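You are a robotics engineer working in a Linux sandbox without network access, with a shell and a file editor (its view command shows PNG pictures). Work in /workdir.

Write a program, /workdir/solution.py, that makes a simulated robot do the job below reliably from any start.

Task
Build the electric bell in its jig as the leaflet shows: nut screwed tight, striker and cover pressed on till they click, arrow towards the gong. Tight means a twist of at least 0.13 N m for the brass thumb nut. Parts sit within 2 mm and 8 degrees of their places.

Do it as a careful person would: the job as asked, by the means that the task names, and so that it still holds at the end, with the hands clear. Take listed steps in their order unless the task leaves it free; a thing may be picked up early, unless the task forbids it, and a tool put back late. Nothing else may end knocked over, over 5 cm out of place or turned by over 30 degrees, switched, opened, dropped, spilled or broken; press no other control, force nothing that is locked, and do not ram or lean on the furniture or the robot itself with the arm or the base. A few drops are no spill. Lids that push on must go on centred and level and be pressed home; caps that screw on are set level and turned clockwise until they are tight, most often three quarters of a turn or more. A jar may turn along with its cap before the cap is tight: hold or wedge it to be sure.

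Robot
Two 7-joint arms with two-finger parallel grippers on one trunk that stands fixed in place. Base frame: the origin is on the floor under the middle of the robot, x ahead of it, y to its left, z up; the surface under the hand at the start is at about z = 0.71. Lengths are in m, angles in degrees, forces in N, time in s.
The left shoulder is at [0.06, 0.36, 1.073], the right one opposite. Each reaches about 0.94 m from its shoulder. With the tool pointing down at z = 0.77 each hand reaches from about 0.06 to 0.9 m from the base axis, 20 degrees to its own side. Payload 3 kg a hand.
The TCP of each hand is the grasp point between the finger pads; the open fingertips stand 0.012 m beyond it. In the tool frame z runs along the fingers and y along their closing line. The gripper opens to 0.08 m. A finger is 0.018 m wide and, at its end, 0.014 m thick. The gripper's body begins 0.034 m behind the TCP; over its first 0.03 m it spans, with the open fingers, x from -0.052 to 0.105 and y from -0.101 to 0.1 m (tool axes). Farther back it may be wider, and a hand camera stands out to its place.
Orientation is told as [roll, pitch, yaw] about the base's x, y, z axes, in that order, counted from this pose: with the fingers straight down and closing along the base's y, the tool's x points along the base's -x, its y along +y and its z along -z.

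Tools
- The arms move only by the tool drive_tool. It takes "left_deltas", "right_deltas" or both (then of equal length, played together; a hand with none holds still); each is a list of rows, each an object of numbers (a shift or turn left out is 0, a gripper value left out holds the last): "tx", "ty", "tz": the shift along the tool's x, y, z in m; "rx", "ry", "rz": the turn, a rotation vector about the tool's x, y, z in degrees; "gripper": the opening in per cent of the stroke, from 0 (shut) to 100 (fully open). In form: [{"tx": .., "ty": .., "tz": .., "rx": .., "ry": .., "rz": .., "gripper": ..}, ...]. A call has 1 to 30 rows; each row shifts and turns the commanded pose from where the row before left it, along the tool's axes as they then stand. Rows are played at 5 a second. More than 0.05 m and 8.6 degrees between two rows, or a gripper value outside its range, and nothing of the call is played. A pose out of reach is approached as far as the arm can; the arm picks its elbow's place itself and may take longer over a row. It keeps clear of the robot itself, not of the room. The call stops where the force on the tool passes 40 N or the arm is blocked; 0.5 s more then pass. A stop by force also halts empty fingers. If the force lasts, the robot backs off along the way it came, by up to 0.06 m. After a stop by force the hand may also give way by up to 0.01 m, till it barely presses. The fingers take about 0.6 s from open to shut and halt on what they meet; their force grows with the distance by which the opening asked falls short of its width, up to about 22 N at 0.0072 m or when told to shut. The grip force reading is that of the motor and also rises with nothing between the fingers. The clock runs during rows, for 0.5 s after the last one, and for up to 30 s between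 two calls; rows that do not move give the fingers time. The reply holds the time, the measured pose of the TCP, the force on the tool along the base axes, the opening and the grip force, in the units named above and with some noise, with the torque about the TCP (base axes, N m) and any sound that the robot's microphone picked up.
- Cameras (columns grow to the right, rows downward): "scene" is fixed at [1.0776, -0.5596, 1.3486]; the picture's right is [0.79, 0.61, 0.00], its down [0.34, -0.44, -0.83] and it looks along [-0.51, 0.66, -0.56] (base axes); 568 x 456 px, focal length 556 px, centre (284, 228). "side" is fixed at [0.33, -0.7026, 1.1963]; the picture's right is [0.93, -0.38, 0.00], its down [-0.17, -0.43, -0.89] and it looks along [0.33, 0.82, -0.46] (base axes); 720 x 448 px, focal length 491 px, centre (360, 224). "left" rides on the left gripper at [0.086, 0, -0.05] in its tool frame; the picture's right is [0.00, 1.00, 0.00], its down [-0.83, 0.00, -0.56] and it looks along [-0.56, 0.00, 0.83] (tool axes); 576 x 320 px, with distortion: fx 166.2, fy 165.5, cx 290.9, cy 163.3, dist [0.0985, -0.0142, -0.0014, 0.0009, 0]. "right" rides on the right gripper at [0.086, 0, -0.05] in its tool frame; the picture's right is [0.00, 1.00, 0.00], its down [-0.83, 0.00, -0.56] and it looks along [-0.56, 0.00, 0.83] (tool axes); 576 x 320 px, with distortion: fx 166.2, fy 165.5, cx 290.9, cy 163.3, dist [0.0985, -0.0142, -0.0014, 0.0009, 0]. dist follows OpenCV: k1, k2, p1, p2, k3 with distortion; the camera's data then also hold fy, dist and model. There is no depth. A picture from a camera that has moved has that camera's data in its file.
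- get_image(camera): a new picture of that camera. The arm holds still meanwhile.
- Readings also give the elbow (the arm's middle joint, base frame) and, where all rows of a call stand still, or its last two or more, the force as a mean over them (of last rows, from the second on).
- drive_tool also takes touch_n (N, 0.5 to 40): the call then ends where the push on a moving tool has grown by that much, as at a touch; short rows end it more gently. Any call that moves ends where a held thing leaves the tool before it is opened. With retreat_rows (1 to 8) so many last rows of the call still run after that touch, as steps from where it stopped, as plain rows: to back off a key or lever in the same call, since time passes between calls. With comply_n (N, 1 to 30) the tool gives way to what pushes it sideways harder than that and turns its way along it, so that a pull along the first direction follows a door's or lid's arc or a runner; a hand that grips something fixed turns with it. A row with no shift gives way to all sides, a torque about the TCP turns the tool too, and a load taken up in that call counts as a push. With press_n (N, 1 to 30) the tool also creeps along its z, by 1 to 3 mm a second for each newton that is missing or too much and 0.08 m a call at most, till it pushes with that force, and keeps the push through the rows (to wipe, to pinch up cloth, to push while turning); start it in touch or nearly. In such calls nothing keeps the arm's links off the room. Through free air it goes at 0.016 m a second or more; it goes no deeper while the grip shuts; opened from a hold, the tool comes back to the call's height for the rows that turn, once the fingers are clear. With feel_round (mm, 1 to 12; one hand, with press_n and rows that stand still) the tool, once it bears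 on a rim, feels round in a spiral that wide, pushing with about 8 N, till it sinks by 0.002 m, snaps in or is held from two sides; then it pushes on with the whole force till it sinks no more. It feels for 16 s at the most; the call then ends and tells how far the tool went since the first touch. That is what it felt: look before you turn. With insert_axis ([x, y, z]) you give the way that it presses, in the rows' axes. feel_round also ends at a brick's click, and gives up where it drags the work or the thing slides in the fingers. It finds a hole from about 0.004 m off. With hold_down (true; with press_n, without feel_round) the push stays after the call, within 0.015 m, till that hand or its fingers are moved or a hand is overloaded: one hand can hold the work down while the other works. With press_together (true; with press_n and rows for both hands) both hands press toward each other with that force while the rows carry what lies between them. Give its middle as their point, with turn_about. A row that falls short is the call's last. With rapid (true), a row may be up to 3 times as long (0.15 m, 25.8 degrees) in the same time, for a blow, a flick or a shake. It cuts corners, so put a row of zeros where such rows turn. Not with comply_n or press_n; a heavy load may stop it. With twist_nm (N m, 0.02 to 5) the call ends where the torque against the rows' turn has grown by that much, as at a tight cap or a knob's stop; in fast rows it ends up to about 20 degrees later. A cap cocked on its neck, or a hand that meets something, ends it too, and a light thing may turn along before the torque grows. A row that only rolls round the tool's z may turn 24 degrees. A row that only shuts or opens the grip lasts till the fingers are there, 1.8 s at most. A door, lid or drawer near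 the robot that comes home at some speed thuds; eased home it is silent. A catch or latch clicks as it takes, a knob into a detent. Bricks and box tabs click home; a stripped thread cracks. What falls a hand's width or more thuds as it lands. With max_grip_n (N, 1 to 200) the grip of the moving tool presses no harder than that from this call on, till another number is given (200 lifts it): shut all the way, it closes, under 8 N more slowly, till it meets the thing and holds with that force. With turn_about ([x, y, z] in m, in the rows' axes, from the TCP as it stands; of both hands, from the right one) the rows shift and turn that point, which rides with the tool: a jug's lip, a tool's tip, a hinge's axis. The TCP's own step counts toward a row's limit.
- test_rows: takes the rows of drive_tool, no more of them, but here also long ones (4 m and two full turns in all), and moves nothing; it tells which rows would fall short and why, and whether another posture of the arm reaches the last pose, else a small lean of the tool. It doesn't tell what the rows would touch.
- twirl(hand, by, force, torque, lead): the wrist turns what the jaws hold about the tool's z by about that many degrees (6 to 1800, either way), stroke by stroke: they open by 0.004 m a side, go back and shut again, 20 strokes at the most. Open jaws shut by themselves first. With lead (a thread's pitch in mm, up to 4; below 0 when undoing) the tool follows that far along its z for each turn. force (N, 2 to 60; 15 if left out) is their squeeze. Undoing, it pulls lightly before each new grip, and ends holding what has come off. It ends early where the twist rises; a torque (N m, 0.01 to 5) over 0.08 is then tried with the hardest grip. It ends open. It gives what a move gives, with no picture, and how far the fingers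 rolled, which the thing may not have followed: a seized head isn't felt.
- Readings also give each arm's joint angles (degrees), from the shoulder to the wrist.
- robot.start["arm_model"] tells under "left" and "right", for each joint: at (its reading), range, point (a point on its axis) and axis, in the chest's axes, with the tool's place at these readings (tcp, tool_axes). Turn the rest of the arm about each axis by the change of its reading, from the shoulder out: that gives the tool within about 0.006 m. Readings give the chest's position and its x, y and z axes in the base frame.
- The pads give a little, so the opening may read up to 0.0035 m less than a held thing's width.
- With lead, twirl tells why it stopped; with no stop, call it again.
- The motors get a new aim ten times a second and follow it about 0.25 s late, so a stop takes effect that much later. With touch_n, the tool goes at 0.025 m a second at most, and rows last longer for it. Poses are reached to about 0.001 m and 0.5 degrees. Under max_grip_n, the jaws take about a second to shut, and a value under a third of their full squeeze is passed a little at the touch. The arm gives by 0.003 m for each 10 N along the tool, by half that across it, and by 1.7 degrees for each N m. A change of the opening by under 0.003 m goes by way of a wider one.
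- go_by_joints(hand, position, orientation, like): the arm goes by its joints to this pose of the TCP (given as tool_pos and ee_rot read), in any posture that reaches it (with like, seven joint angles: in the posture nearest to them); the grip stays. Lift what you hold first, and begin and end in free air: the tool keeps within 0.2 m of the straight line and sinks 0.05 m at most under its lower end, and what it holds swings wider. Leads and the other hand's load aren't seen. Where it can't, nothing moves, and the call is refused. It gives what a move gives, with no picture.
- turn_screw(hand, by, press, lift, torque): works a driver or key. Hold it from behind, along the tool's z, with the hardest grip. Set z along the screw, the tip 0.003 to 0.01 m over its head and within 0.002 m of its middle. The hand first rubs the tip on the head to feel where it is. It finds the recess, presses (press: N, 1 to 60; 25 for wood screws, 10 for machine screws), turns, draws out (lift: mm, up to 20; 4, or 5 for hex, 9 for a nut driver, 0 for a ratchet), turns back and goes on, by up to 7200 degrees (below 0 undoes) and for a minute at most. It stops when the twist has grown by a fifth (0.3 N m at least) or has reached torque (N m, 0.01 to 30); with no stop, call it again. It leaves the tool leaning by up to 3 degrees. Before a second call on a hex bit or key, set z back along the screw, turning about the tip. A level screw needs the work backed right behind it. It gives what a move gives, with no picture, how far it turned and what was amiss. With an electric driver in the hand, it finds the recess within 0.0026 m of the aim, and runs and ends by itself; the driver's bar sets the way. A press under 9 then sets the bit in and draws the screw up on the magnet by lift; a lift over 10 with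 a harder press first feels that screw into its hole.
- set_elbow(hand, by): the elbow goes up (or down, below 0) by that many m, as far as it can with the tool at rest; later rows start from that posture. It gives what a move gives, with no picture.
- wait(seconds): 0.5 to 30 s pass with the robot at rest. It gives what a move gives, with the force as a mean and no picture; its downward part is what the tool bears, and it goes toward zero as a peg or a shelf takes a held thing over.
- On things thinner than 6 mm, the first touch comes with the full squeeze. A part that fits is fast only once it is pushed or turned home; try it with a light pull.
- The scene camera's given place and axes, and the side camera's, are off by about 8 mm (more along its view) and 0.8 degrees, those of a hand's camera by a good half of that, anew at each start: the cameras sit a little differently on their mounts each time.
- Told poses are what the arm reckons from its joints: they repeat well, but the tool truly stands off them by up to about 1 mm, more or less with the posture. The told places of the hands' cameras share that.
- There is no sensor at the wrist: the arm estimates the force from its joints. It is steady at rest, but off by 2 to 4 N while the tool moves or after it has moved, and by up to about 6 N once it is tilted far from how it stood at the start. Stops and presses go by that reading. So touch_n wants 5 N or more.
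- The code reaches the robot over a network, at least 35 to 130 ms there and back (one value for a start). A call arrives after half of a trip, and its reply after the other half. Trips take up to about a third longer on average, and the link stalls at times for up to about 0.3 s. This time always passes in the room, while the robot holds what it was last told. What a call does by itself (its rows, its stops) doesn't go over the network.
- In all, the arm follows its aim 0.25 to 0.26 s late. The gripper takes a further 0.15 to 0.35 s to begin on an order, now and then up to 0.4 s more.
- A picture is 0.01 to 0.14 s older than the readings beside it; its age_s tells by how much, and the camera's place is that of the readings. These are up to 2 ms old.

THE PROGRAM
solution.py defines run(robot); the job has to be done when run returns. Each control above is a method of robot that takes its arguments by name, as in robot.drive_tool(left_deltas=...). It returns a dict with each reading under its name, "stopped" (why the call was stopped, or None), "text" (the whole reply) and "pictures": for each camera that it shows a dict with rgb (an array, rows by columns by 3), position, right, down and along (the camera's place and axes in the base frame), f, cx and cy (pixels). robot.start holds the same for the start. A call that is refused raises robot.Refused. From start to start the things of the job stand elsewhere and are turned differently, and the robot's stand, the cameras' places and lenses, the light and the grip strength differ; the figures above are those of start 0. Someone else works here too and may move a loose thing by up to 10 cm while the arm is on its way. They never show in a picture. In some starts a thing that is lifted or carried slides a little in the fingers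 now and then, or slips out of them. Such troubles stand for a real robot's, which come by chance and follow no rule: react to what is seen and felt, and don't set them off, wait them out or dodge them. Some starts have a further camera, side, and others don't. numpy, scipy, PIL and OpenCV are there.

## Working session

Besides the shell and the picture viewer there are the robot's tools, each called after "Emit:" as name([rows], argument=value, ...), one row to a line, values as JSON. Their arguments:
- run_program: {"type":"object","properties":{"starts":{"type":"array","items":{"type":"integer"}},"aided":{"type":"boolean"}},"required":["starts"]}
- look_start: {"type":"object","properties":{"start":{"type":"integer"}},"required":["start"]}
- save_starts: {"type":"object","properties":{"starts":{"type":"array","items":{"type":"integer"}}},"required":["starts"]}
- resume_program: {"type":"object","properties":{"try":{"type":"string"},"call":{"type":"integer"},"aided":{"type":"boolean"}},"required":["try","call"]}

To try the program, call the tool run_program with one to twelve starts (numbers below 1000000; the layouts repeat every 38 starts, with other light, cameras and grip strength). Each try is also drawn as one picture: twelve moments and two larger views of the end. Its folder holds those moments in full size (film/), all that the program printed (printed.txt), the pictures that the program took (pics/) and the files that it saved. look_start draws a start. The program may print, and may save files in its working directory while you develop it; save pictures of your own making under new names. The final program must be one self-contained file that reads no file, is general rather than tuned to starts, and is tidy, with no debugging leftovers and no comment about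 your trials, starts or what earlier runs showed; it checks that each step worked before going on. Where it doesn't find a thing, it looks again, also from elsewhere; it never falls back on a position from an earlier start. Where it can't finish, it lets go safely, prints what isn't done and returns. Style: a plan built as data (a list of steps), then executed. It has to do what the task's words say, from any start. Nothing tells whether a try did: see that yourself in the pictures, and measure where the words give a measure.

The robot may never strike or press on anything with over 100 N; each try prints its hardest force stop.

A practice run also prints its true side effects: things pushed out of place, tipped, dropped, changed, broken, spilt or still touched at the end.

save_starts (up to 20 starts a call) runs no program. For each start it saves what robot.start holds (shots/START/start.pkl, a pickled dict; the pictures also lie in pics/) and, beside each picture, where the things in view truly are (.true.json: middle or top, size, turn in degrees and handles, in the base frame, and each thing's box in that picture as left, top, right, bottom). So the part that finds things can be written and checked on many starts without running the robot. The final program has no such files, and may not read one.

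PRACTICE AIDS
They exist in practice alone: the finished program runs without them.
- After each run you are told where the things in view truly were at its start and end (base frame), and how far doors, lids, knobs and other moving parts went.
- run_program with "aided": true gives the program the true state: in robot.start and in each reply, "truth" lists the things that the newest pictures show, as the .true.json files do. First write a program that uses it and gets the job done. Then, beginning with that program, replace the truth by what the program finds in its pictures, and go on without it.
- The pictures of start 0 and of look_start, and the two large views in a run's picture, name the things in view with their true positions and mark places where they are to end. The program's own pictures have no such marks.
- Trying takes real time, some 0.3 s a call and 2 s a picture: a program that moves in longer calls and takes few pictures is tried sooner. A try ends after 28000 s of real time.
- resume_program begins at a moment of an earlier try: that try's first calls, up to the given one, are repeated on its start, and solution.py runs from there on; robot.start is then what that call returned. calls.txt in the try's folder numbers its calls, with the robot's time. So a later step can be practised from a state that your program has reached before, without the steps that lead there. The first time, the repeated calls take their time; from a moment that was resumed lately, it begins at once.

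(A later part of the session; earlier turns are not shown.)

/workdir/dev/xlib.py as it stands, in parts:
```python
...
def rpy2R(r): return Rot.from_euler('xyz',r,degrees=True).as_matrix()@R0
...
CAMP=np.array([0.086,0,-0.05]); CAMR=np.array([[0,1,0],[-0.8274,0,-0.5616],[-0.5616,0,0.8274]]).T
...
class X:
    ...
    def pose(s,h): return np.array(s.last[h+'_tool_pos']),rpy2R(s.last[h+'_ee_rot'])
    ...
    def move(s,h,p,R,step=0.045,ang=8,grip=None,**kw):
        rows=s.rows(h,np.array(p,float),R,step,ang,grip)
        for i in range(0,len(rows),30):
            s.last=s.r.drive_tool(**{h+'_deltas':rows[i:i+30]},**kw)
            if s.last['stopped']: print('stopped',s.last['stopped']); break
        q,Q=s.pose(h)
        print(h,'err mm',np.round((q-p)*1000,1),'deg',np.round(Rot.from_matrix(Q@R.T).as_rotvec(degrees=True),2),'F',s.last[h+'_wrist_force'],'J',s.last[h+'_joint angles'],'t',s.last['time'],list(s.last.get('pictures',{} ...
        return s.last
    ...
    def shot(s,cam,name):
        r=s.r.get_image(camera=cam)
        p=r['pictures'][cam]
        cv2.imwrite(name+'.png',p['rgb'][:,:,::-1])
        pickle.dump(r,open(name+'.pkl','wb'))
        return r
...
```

View /workdir/pics/m.png

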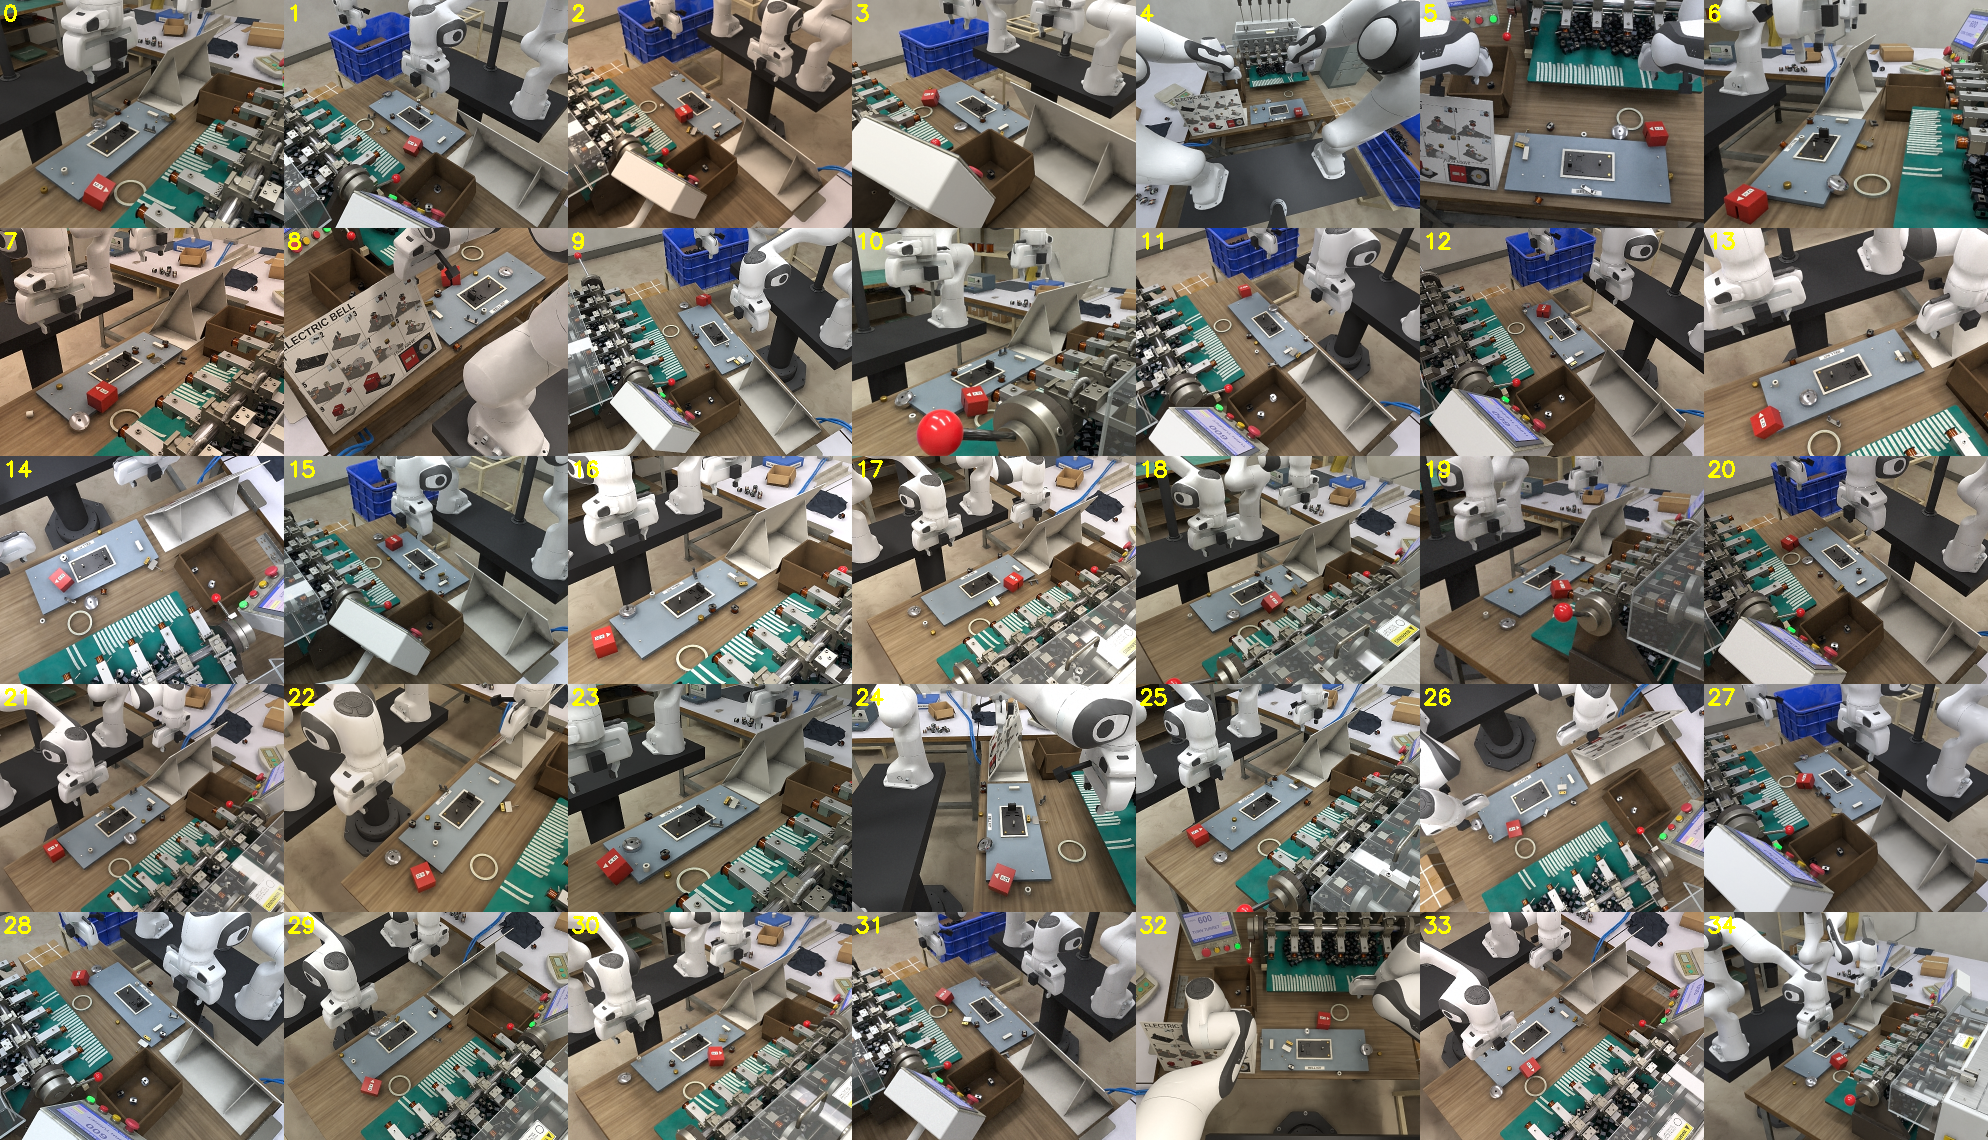

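```bash
cd /workdir; cat > dev/x1.py <<'E'
def run(robot):
    x=X(robot)
    B=np.array([0.535,-0.027,0.735])
    x.move('left',[0.35,0.5,1.1],rpy2R([0,0,0]))
    def view(h,c,yaw,pitch,d,name,off=0.0):
        R=Rot.from_euler('z',yaw,degrees=True).as_matrix()@rpy2R([0,pitch,0])
        C=R@CAMR
        eye=np.array(c)-C[:,2]*d+C[:,1]*off
        x.move(h,eye-R@CAMP,R)
        x.shot(h,name)
    view('right',B,0,20,0.3,'ov0')
    k=0
    for yaw in (0,45,90,135,90,-45,-90,-135):
        view('right',B,yaw,0 if k!=4 else 25,0.135 if k!=4 else 0.16,'base%d'%k);k+=1
        if k==5: view('right',B,0,30,0.15,'base8')
    view('right',B,-90,0,0.2,'base9')
    def orbit(c,name,yaws,d=0.11):
        p,R=x.pose('right'); x.move('right',[p[0],p[1],0.85],R)
        x.move('right',[c[0],c[1],0.85],R)
        for i,y in enumerate(yaws):
            view('right',c,y,0,d,name+str(i))
    orbit([0.486,-0.319,0.74],'cover',(-90,-45,0,45,90),0.125)
    orbit([0.59,-0.209,0.734],'spacer',(90,0),0.10)
    orbit([0.651,-0.044,0.73],'gong',(45,0,-45),0.11)
    orbit([0.621,0.062,0.732],'nut',(-45,45),0.11)
    orbit([0.459,-0.023,0.731],'striker',(90,45,0,-45,-90),0.11)
    orbit([0.45,0.155,0.739],'yoke',(-45,0,45,90),0.105)
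    orbit([0.582,0.138,0.734],'coil',(90,45,0),0.105)
E
cat dev/xlib.py dev/x1.py > solution.py
```

```text
(no output)
```

Emit:
run_program(starts=[21], aided=true)

```text
start 21: the program ran to its end; ended at 87 s after 85 calls; force stops 0; side effects: none; picture: runs/006_start21/film.png
truly, at the start (base frame, m): iron yoke middle [0.45, 0.155, 0.739], turned 179.0 degrees; bell coil middle [0.658, 0.146, 0.719], turned 136.0 degrees; bell coil middle [0.582, 0.138, 0.734], turned -87.0 degrees; white gong spacer middle [0.59, -0.209, 0.734], turned 19.0 degrees; chrome gong middle [0.651, -0.044, 0.728], turned -39.0 degrees; brass thumb nut middle [0.621, 0.062, 0.732], turned 157.0 degrees; bell striker middle [0.459, -0.023, 0.731], turned -88.0 degrees; red bell cover middle [0.486, -0.319, 0.733], turned 87.0 degrees; bell leaflet middle [0.531, 0.454, 0.843], turned -90.0 degrees; black bell base middle [0.535, -0.027, 0.747], turned -90.0 degrees; bell board middle [0.535, -0.027, 0.724], turned -90.0 degrees; started masking tape roll middle [0.726, -0.166, 0.714], turned -90.0 degrees; tape strip middle [0.81, -0.129, 0.8], turned -87.0 degrees; tape strip middle [0.809, -0.113, 0.8], turned -87.0 degrees; tape strip middle [0.81, -0.1, 0.8], turned -86.0 degrees; tape strip middle [0.807, -0.085, 0.8], turned -86.0 degrees
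truly, at the end (base frame, m): iron yoke middle [0.45, 0.155, 0.739], turned 179.0 degrees; bell coil middle [0.658, 0.146, 0.719], turned 136.0 degrees; bell coil middle [0.582, 0.138, 0.734], turned -87.0 degrees; white gong spacer middle [0.59, -0.209, 0.734], turned 19.0 degrees; chrome gong middle [0.651, -0.044, 0.728], turned -39.0 degrees; brass thumb nut middle [0.621, 0.062, 0.732], turned 157.0 degrees; bell striker middle [0.459, -0.023, 0.731], turned -88.0 degrees; red bell cover middle [0.486, -0.319, 0.733], turned 87.0 degrees; black bell base middle [0.535, -0.027, 0.747], turned -90.0 degrees; bell board middle [0.535, -0.027, 0.724], turned -90.0 degrees; tape strip middle [0.809, -0.041, 0.8], turned -86.0 degrees; tape strip end middle [0.884, 0.128, 0.8], turned to -0.0 degrees (shut 0.0, open 110.0); tape strip middle [0.809, -0.056, 0.8], turned -86.0 degrees; tape strip end middle [0.883, 0.054, 0.8], turned to -0.0 degrees (shut 0.0, open 110.0); tape strip middle [0.807, -0.07, 0.8], turned -86.0 degrees; brown scrap box middle [0.803, 0.356, 0.78], turned -86.0 degrees
truly, parts that move: tape strip length turns from 0 (shut) to 110 (open) degrees: -0.1 at the start, -0.1 to -0.1 on the way, -0.1 at the end; tape strip length turns from 0 (shut) to 110 (open) degrees: -0.1 at the start, -0.1 to -0.1 on the way, -0.1 at the end; tape strip length turns from 0 (shut) to 110 (open) degrees: -0.1 at the start, -0.1 to -0.1 on the way, -0.1 at the end; tape strip length turns from 0 (shut) to 110 (open) degrees: 0.1 at the start, 0.1 to 0.1 on the way, 0.1 at the end; tape strip length turns from 0 (shut) to 110 (open) degrees: 0.1 at the start, 0.1 to 0.1 on the way, 0.1 at the end; tape strip length turns from 0 (shut) to 110 (open) degrees: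 -0.1 at the start, -0.1 to -0.1 on the way, -0.1 at the end; tape strip length turns from 0 (shut) to 110 (open) degrees: -0.1 at the start, -0.1 to -0.1 on the way, -0.1 at the end; tape strip length turns from 0 (shut) to 110 (open) degrees: 0.1 at the start, 0.1 to 0.1 on the way, 0.1 at the end
] J [81.9, 84.7, -72.5, 81.3, 82.2, 73.9, 47.5] t 54.5 []
right err mm [ 0.8 -1.1 -0.1] deg [-0.35 -0.07  0.1 ] F [-0.3, -1.2, 0.3] J [78.2, 80.5, -65.7, 74.9, 73.2, 69.5, -36.7] t 57.6 []
right err mm [-0.7  0.6  0.2] deg [ 0.07 -0.07 -0.2 ] F [0.3, 0.2, 0.3] J [80.6, 74.7, -70.4, 77.6, 69.9, 74.8, -36.5] t 58.7 []
right err mm [ 1.1 -1.2 -0.8] deg [ 0.42 -0.14  0.2 ] F [0.2, 1.2, 1.1] J [115.3, 63.0, -77.4, 127.0, 74.4, 64.4, -50.5] t 60.2 []
right err mm [-0.9  0.1 -0.3] deg [-0.6  0.2  0.3] F [-0.4, 0.2, 1.4] J [108.8, 65.8, -65.5, 121.1, 78.6, 57.7, -93.8] t 62.0 []
right err mm [0.5 0.2 0.7] deg [-0.07 -0.07 -0.5 ] F [-0.6, -0.1, 0.9] J [107.1, 68.5, -67.0, 119.5, 80.7, 60.2, -50.0] t 63.9 []
right err mm [ 0.3 -1.4 -0.3] deg [ 0.4 -0.  -0.2] F [0.0, -0.3, 0.0] J [106.7, 70.1, -68.2, 120.8, 83.0, 61.7, -8.3] t 65.8 []
right err mm [0.2 0.7 0.7] deg [ 0.07 -0.07  0.2 ] F [-0.9, -0.6, 1.1] J [108.4, 70.7, -69.2, 123.7, 84.3, 62.4, 34.5] t 67.7 []
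right err mm [-0.3 -0.4  0.3] deg [-0.2  0.1 -0.2] F [-0.5, -0.6, 1.3] J [111.6, 71.1, -69.9, 127.0, 85.7, 63.1, 79.3] t 69.6 []
right err mm [-0.1 -0.4 -0.3] deg [ 0.1 -0.   0.2] F [-0.4, -0.7, 1.2] J [116.4, 66.8, -79.9, 129.7, 77.4, 68.0, 81.2] t 70.7 []
right err mm [-0.5  0.9 -0.6] deg [-0.3  0.   0.2] F [0.9, -0.1, 0.8] J [110.5, 72.5, -75.1, 99.5, 74.0, 73.3, 105.8] t 72.3 []
right err mm [-0.1  0.3 -0.3] deg [0.14 0.   0.2 ] F [-0.3, -0.7, 1.3] J [105.1, 74.7, -66.9, 98.8, 77.3, 65.5, 57.1] t 74.1 []
right err mm [ 0.4 -0.5 -0.3] deg [ 0.2  0.1 -0.2] F [-0.9, -1.3, 2.0] J [101.9, 74.0, -64.8, 94.0, 74.5, 64.8, 15.1] t 76.0 []
right err mm [ 0.7  0.1 -0.1] deg [-0.07 -0.07  0.2 ] F [0.6, -1.4, 0.5] J [100.6, 72.3, -62.1, 91.3, 70.6, 63.0, -26.7] t 77.9 []
right err mm [-0.9  0.1 -0.7] deg [-0.  -0.1 -0.2] F [0.5, 0.8, 1.4] J [101.2, 68.2, -58.2, 93.2, 66.5, 59.2, -69.0] t 79.8 []
right err mm [0.3 0.  0.6] deg [-0.  -0.  -0.1] F [-1.3, 0.0, 0.0] J [104.7, 62.8, -64.5, 95.5, 62.4, 64.7, -68.0] t 81.1 []
right err mm [-0.9  0.9  0.3] deg [-0.1  0.1  0.1] F [-1.8, 0.3, 0.5] J [85.1, 68.1, -62.6, 79.5, 61.6, 69.4, -73.6] t 82.5 []
right err mm [ 1.2 -1.4  0.3] deg [-0.1 -0.1 -0.3] F [-0.3, -0.8, 1.6] J [80.6, 76.9, -58.1, 70.2, 64.7, 66.0, -70.1] t 83.5 []
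right err mm [ 0.2  0.8 -0.8] deg [0.21 0.07 0.1 ] F [-0.3, -0.5, 0.6] J [78.3, 79.5, -60.5, 66.6, 67.5, 68.2, -26.2] t 85.4 []
right err mm [-0.4 -0.1 -0.7] deg [-0.2 -0.1 -0. ] F [-0.2, -0.5, 1.3] J [79.2, 80.0, -62.6, 69.6, 69.6, 68.6, 16.1] t 87.3 []
```

```bash
cd /workdir; cat > dev/mont.py <<'E'
import sys,cv2,numpy as np,glob
# mont.py out cols scale w h gamma files...
out,cols,sc,w,h,g=sys.argv[1],int(sys.argv[2]),float(sys.argv[3]),int(sys.argv[4]),int(sys.argv[5]),float(sys.argv[6])
ims=[]
for f in sys.argv[7:]:
    cx,cy=291,163
    if '@' in f:
        f,c=f.split('@'); cx,cy=map(int,c.split(','))
    im=cv2.imread(f)
    if w: im=cv2.getRectSubPix(im,(w,h),(cx-.5,cy-.5))
    im=cv2.resize(im,None,fx=sc,fy=sc,interpolation=cv2.INTER_CUBIC)
    im=(255*(im/255.)**g).astype(np.uint8)
    cv2.putText(im,f.split('/')[-1][:-4],(3,16),0,.55,(0,255,255),1)
    ims.append(im)
while len(ims)%cols: ims.append(ims[0]*0)
cv2.imwrite(out,np.vstack([np.hstack(ims[i:i+cols]) for i in range(0,len(ims),cols)]))
E
R=runs/006_start21; python3 dev/mont.py pics/m.png 2 3.5 260 170 0.7 $R/base{0,2,4,6}.png; python3 dev/mont.py pics/m2.png 1 2.5 0 0 1 $R/ov0.png
```

```text
(no output)
```

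View /workdir/pics/m.png

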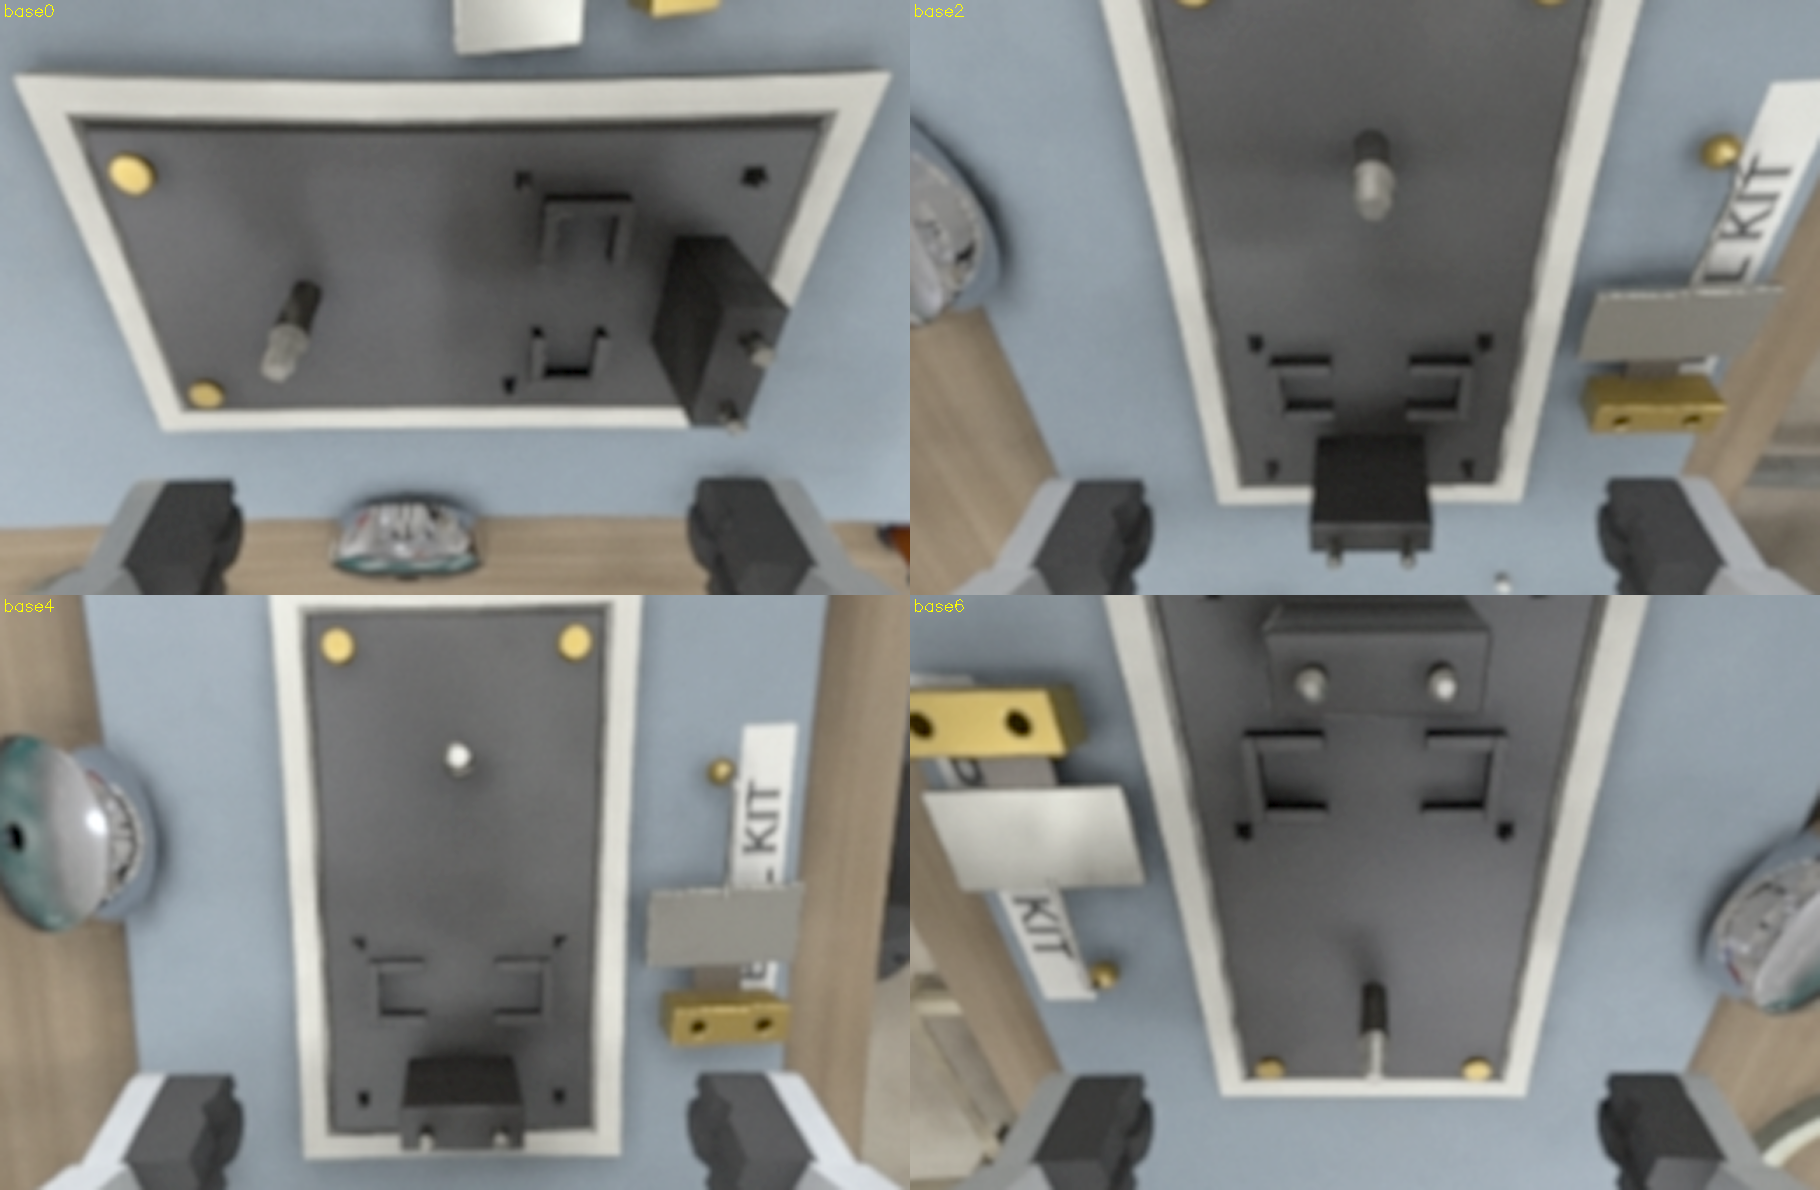

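View /workdir/pics/m2.png

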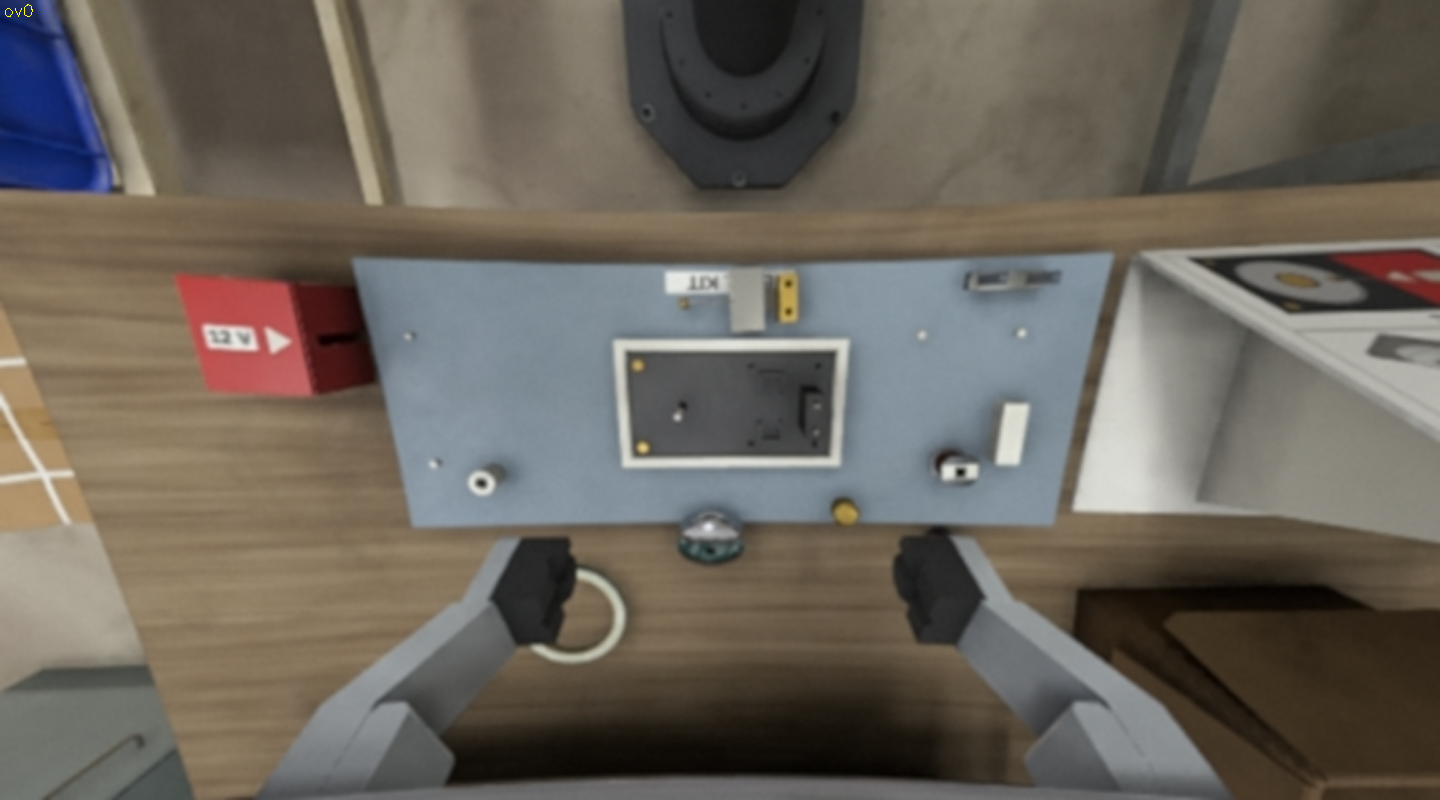

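```bash
cd /workdir; R=runs/006_start21; python3 dev/mont.py pics/m.png 4 4.5 100 90 0.7 $R/yoke{0,1,2,3}.png $R/coil{0,1,2}.png $R/spacer{0,1}.png $R/nut{0,1}.png $R/gong1.png; python3 dev/mont.py pics/m2.png 4 3 150 140 0.7 $R/striker{0,1,2,3,4}.png $R/cover{0,2,4}.png
```

```text
(no output)
```

View /workdir/pics/m.png

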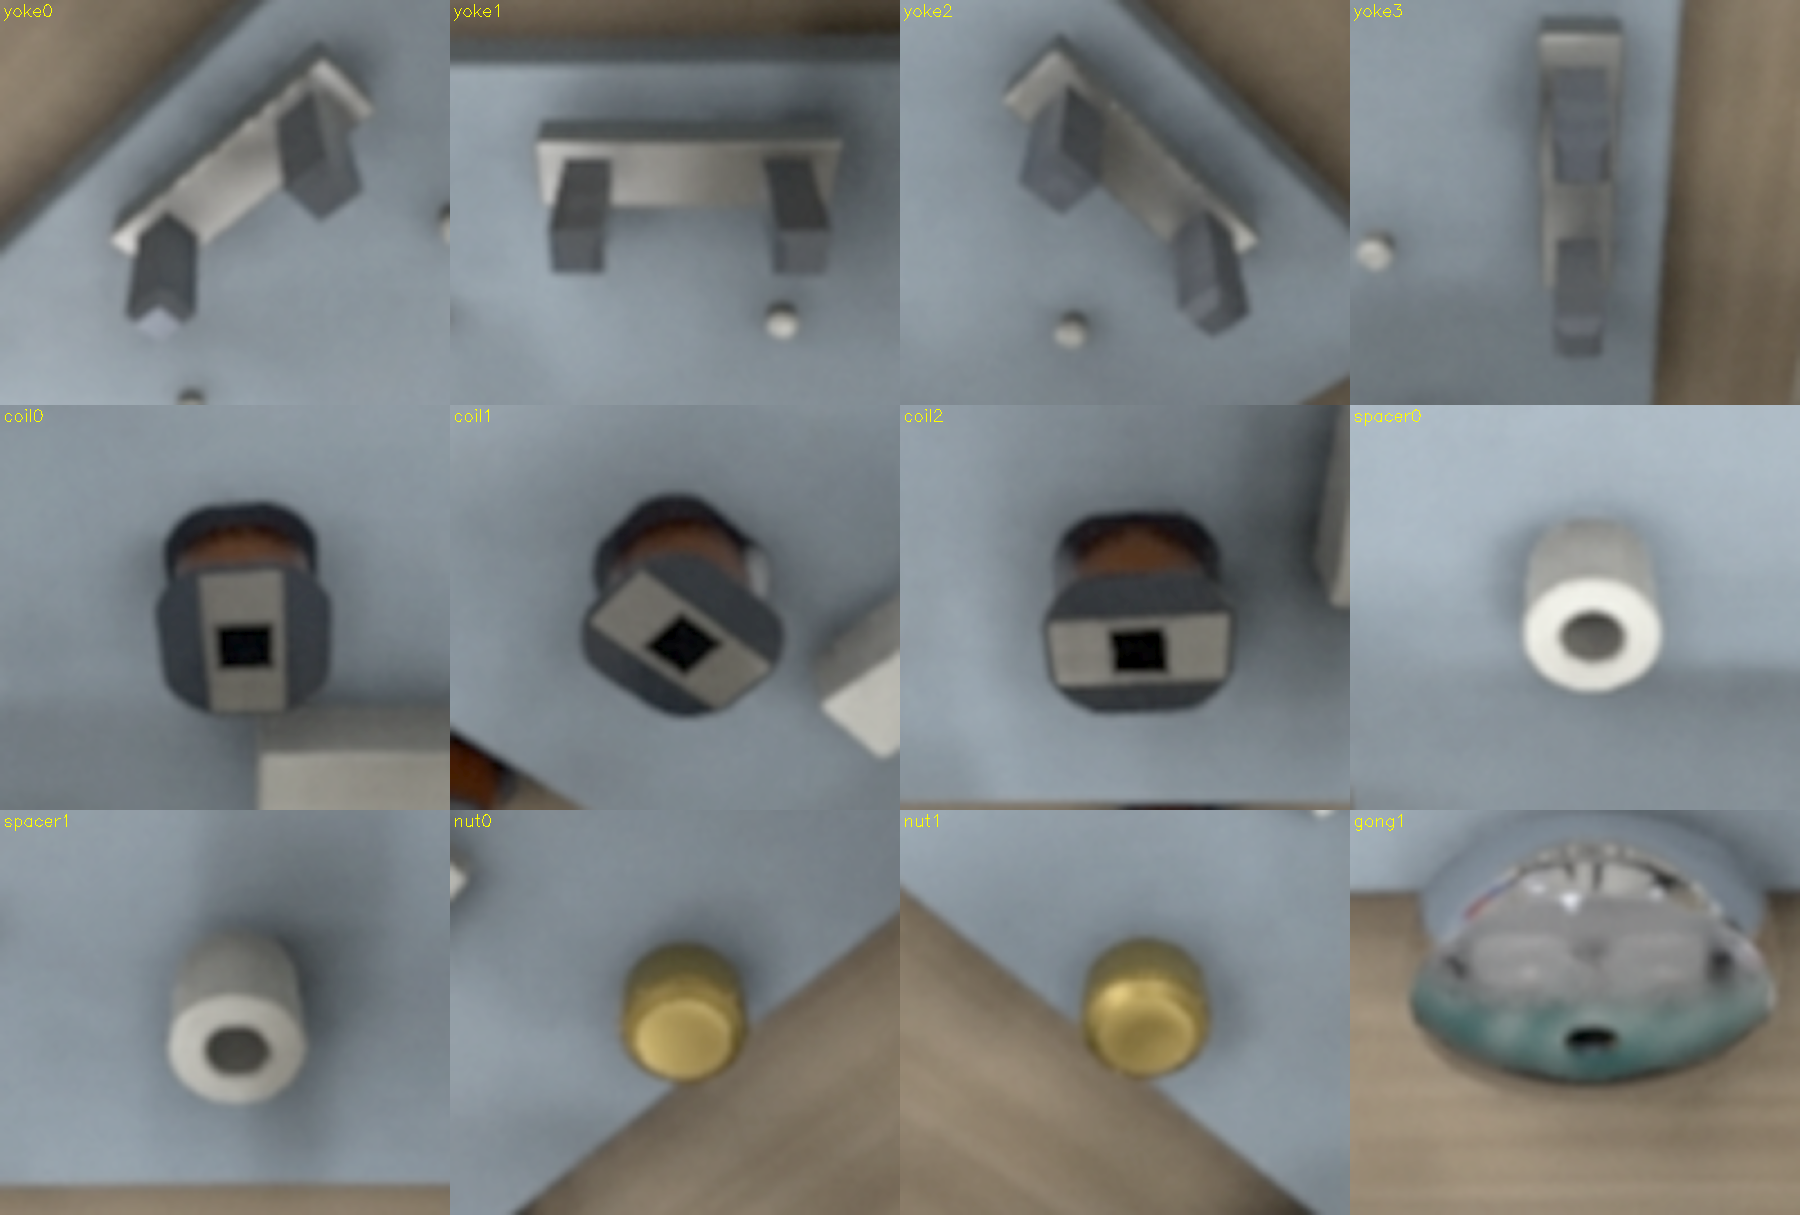

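View /workdir/pics/m2.png

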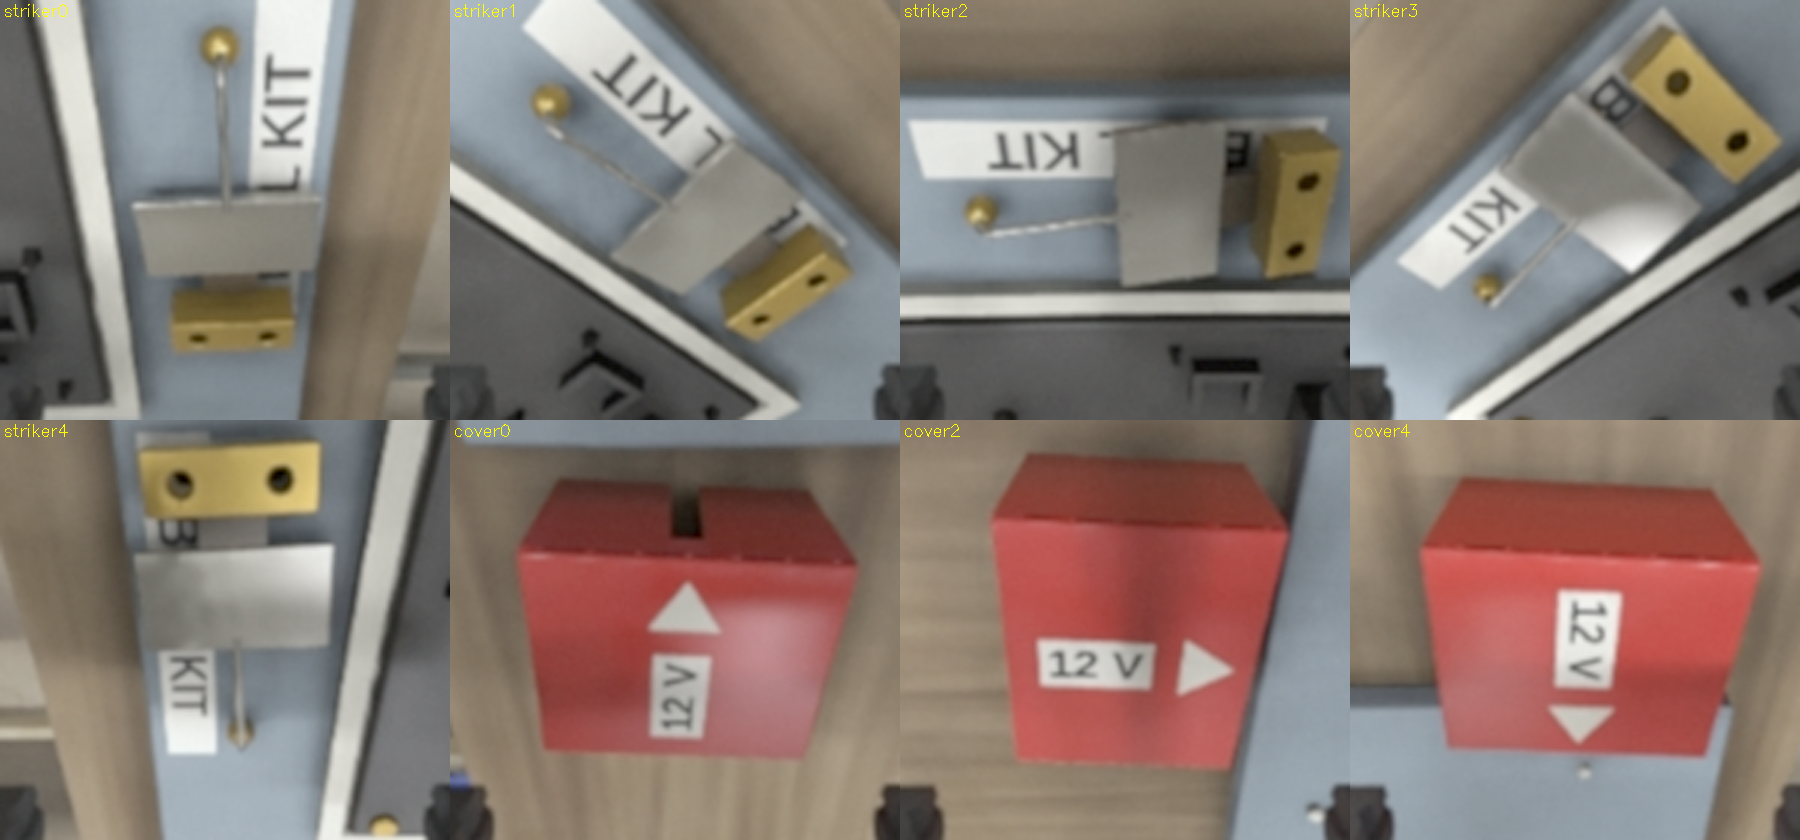

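```bash
cd /workdir; python3 dev/mont.py pics/m.png 3 2 330 140 0.8 $(for s in 0 1 2 3 6 7 9 11 38; do echo shots/$s/pics/000_right.png@291,255; done)
```

```text
(no output)
```

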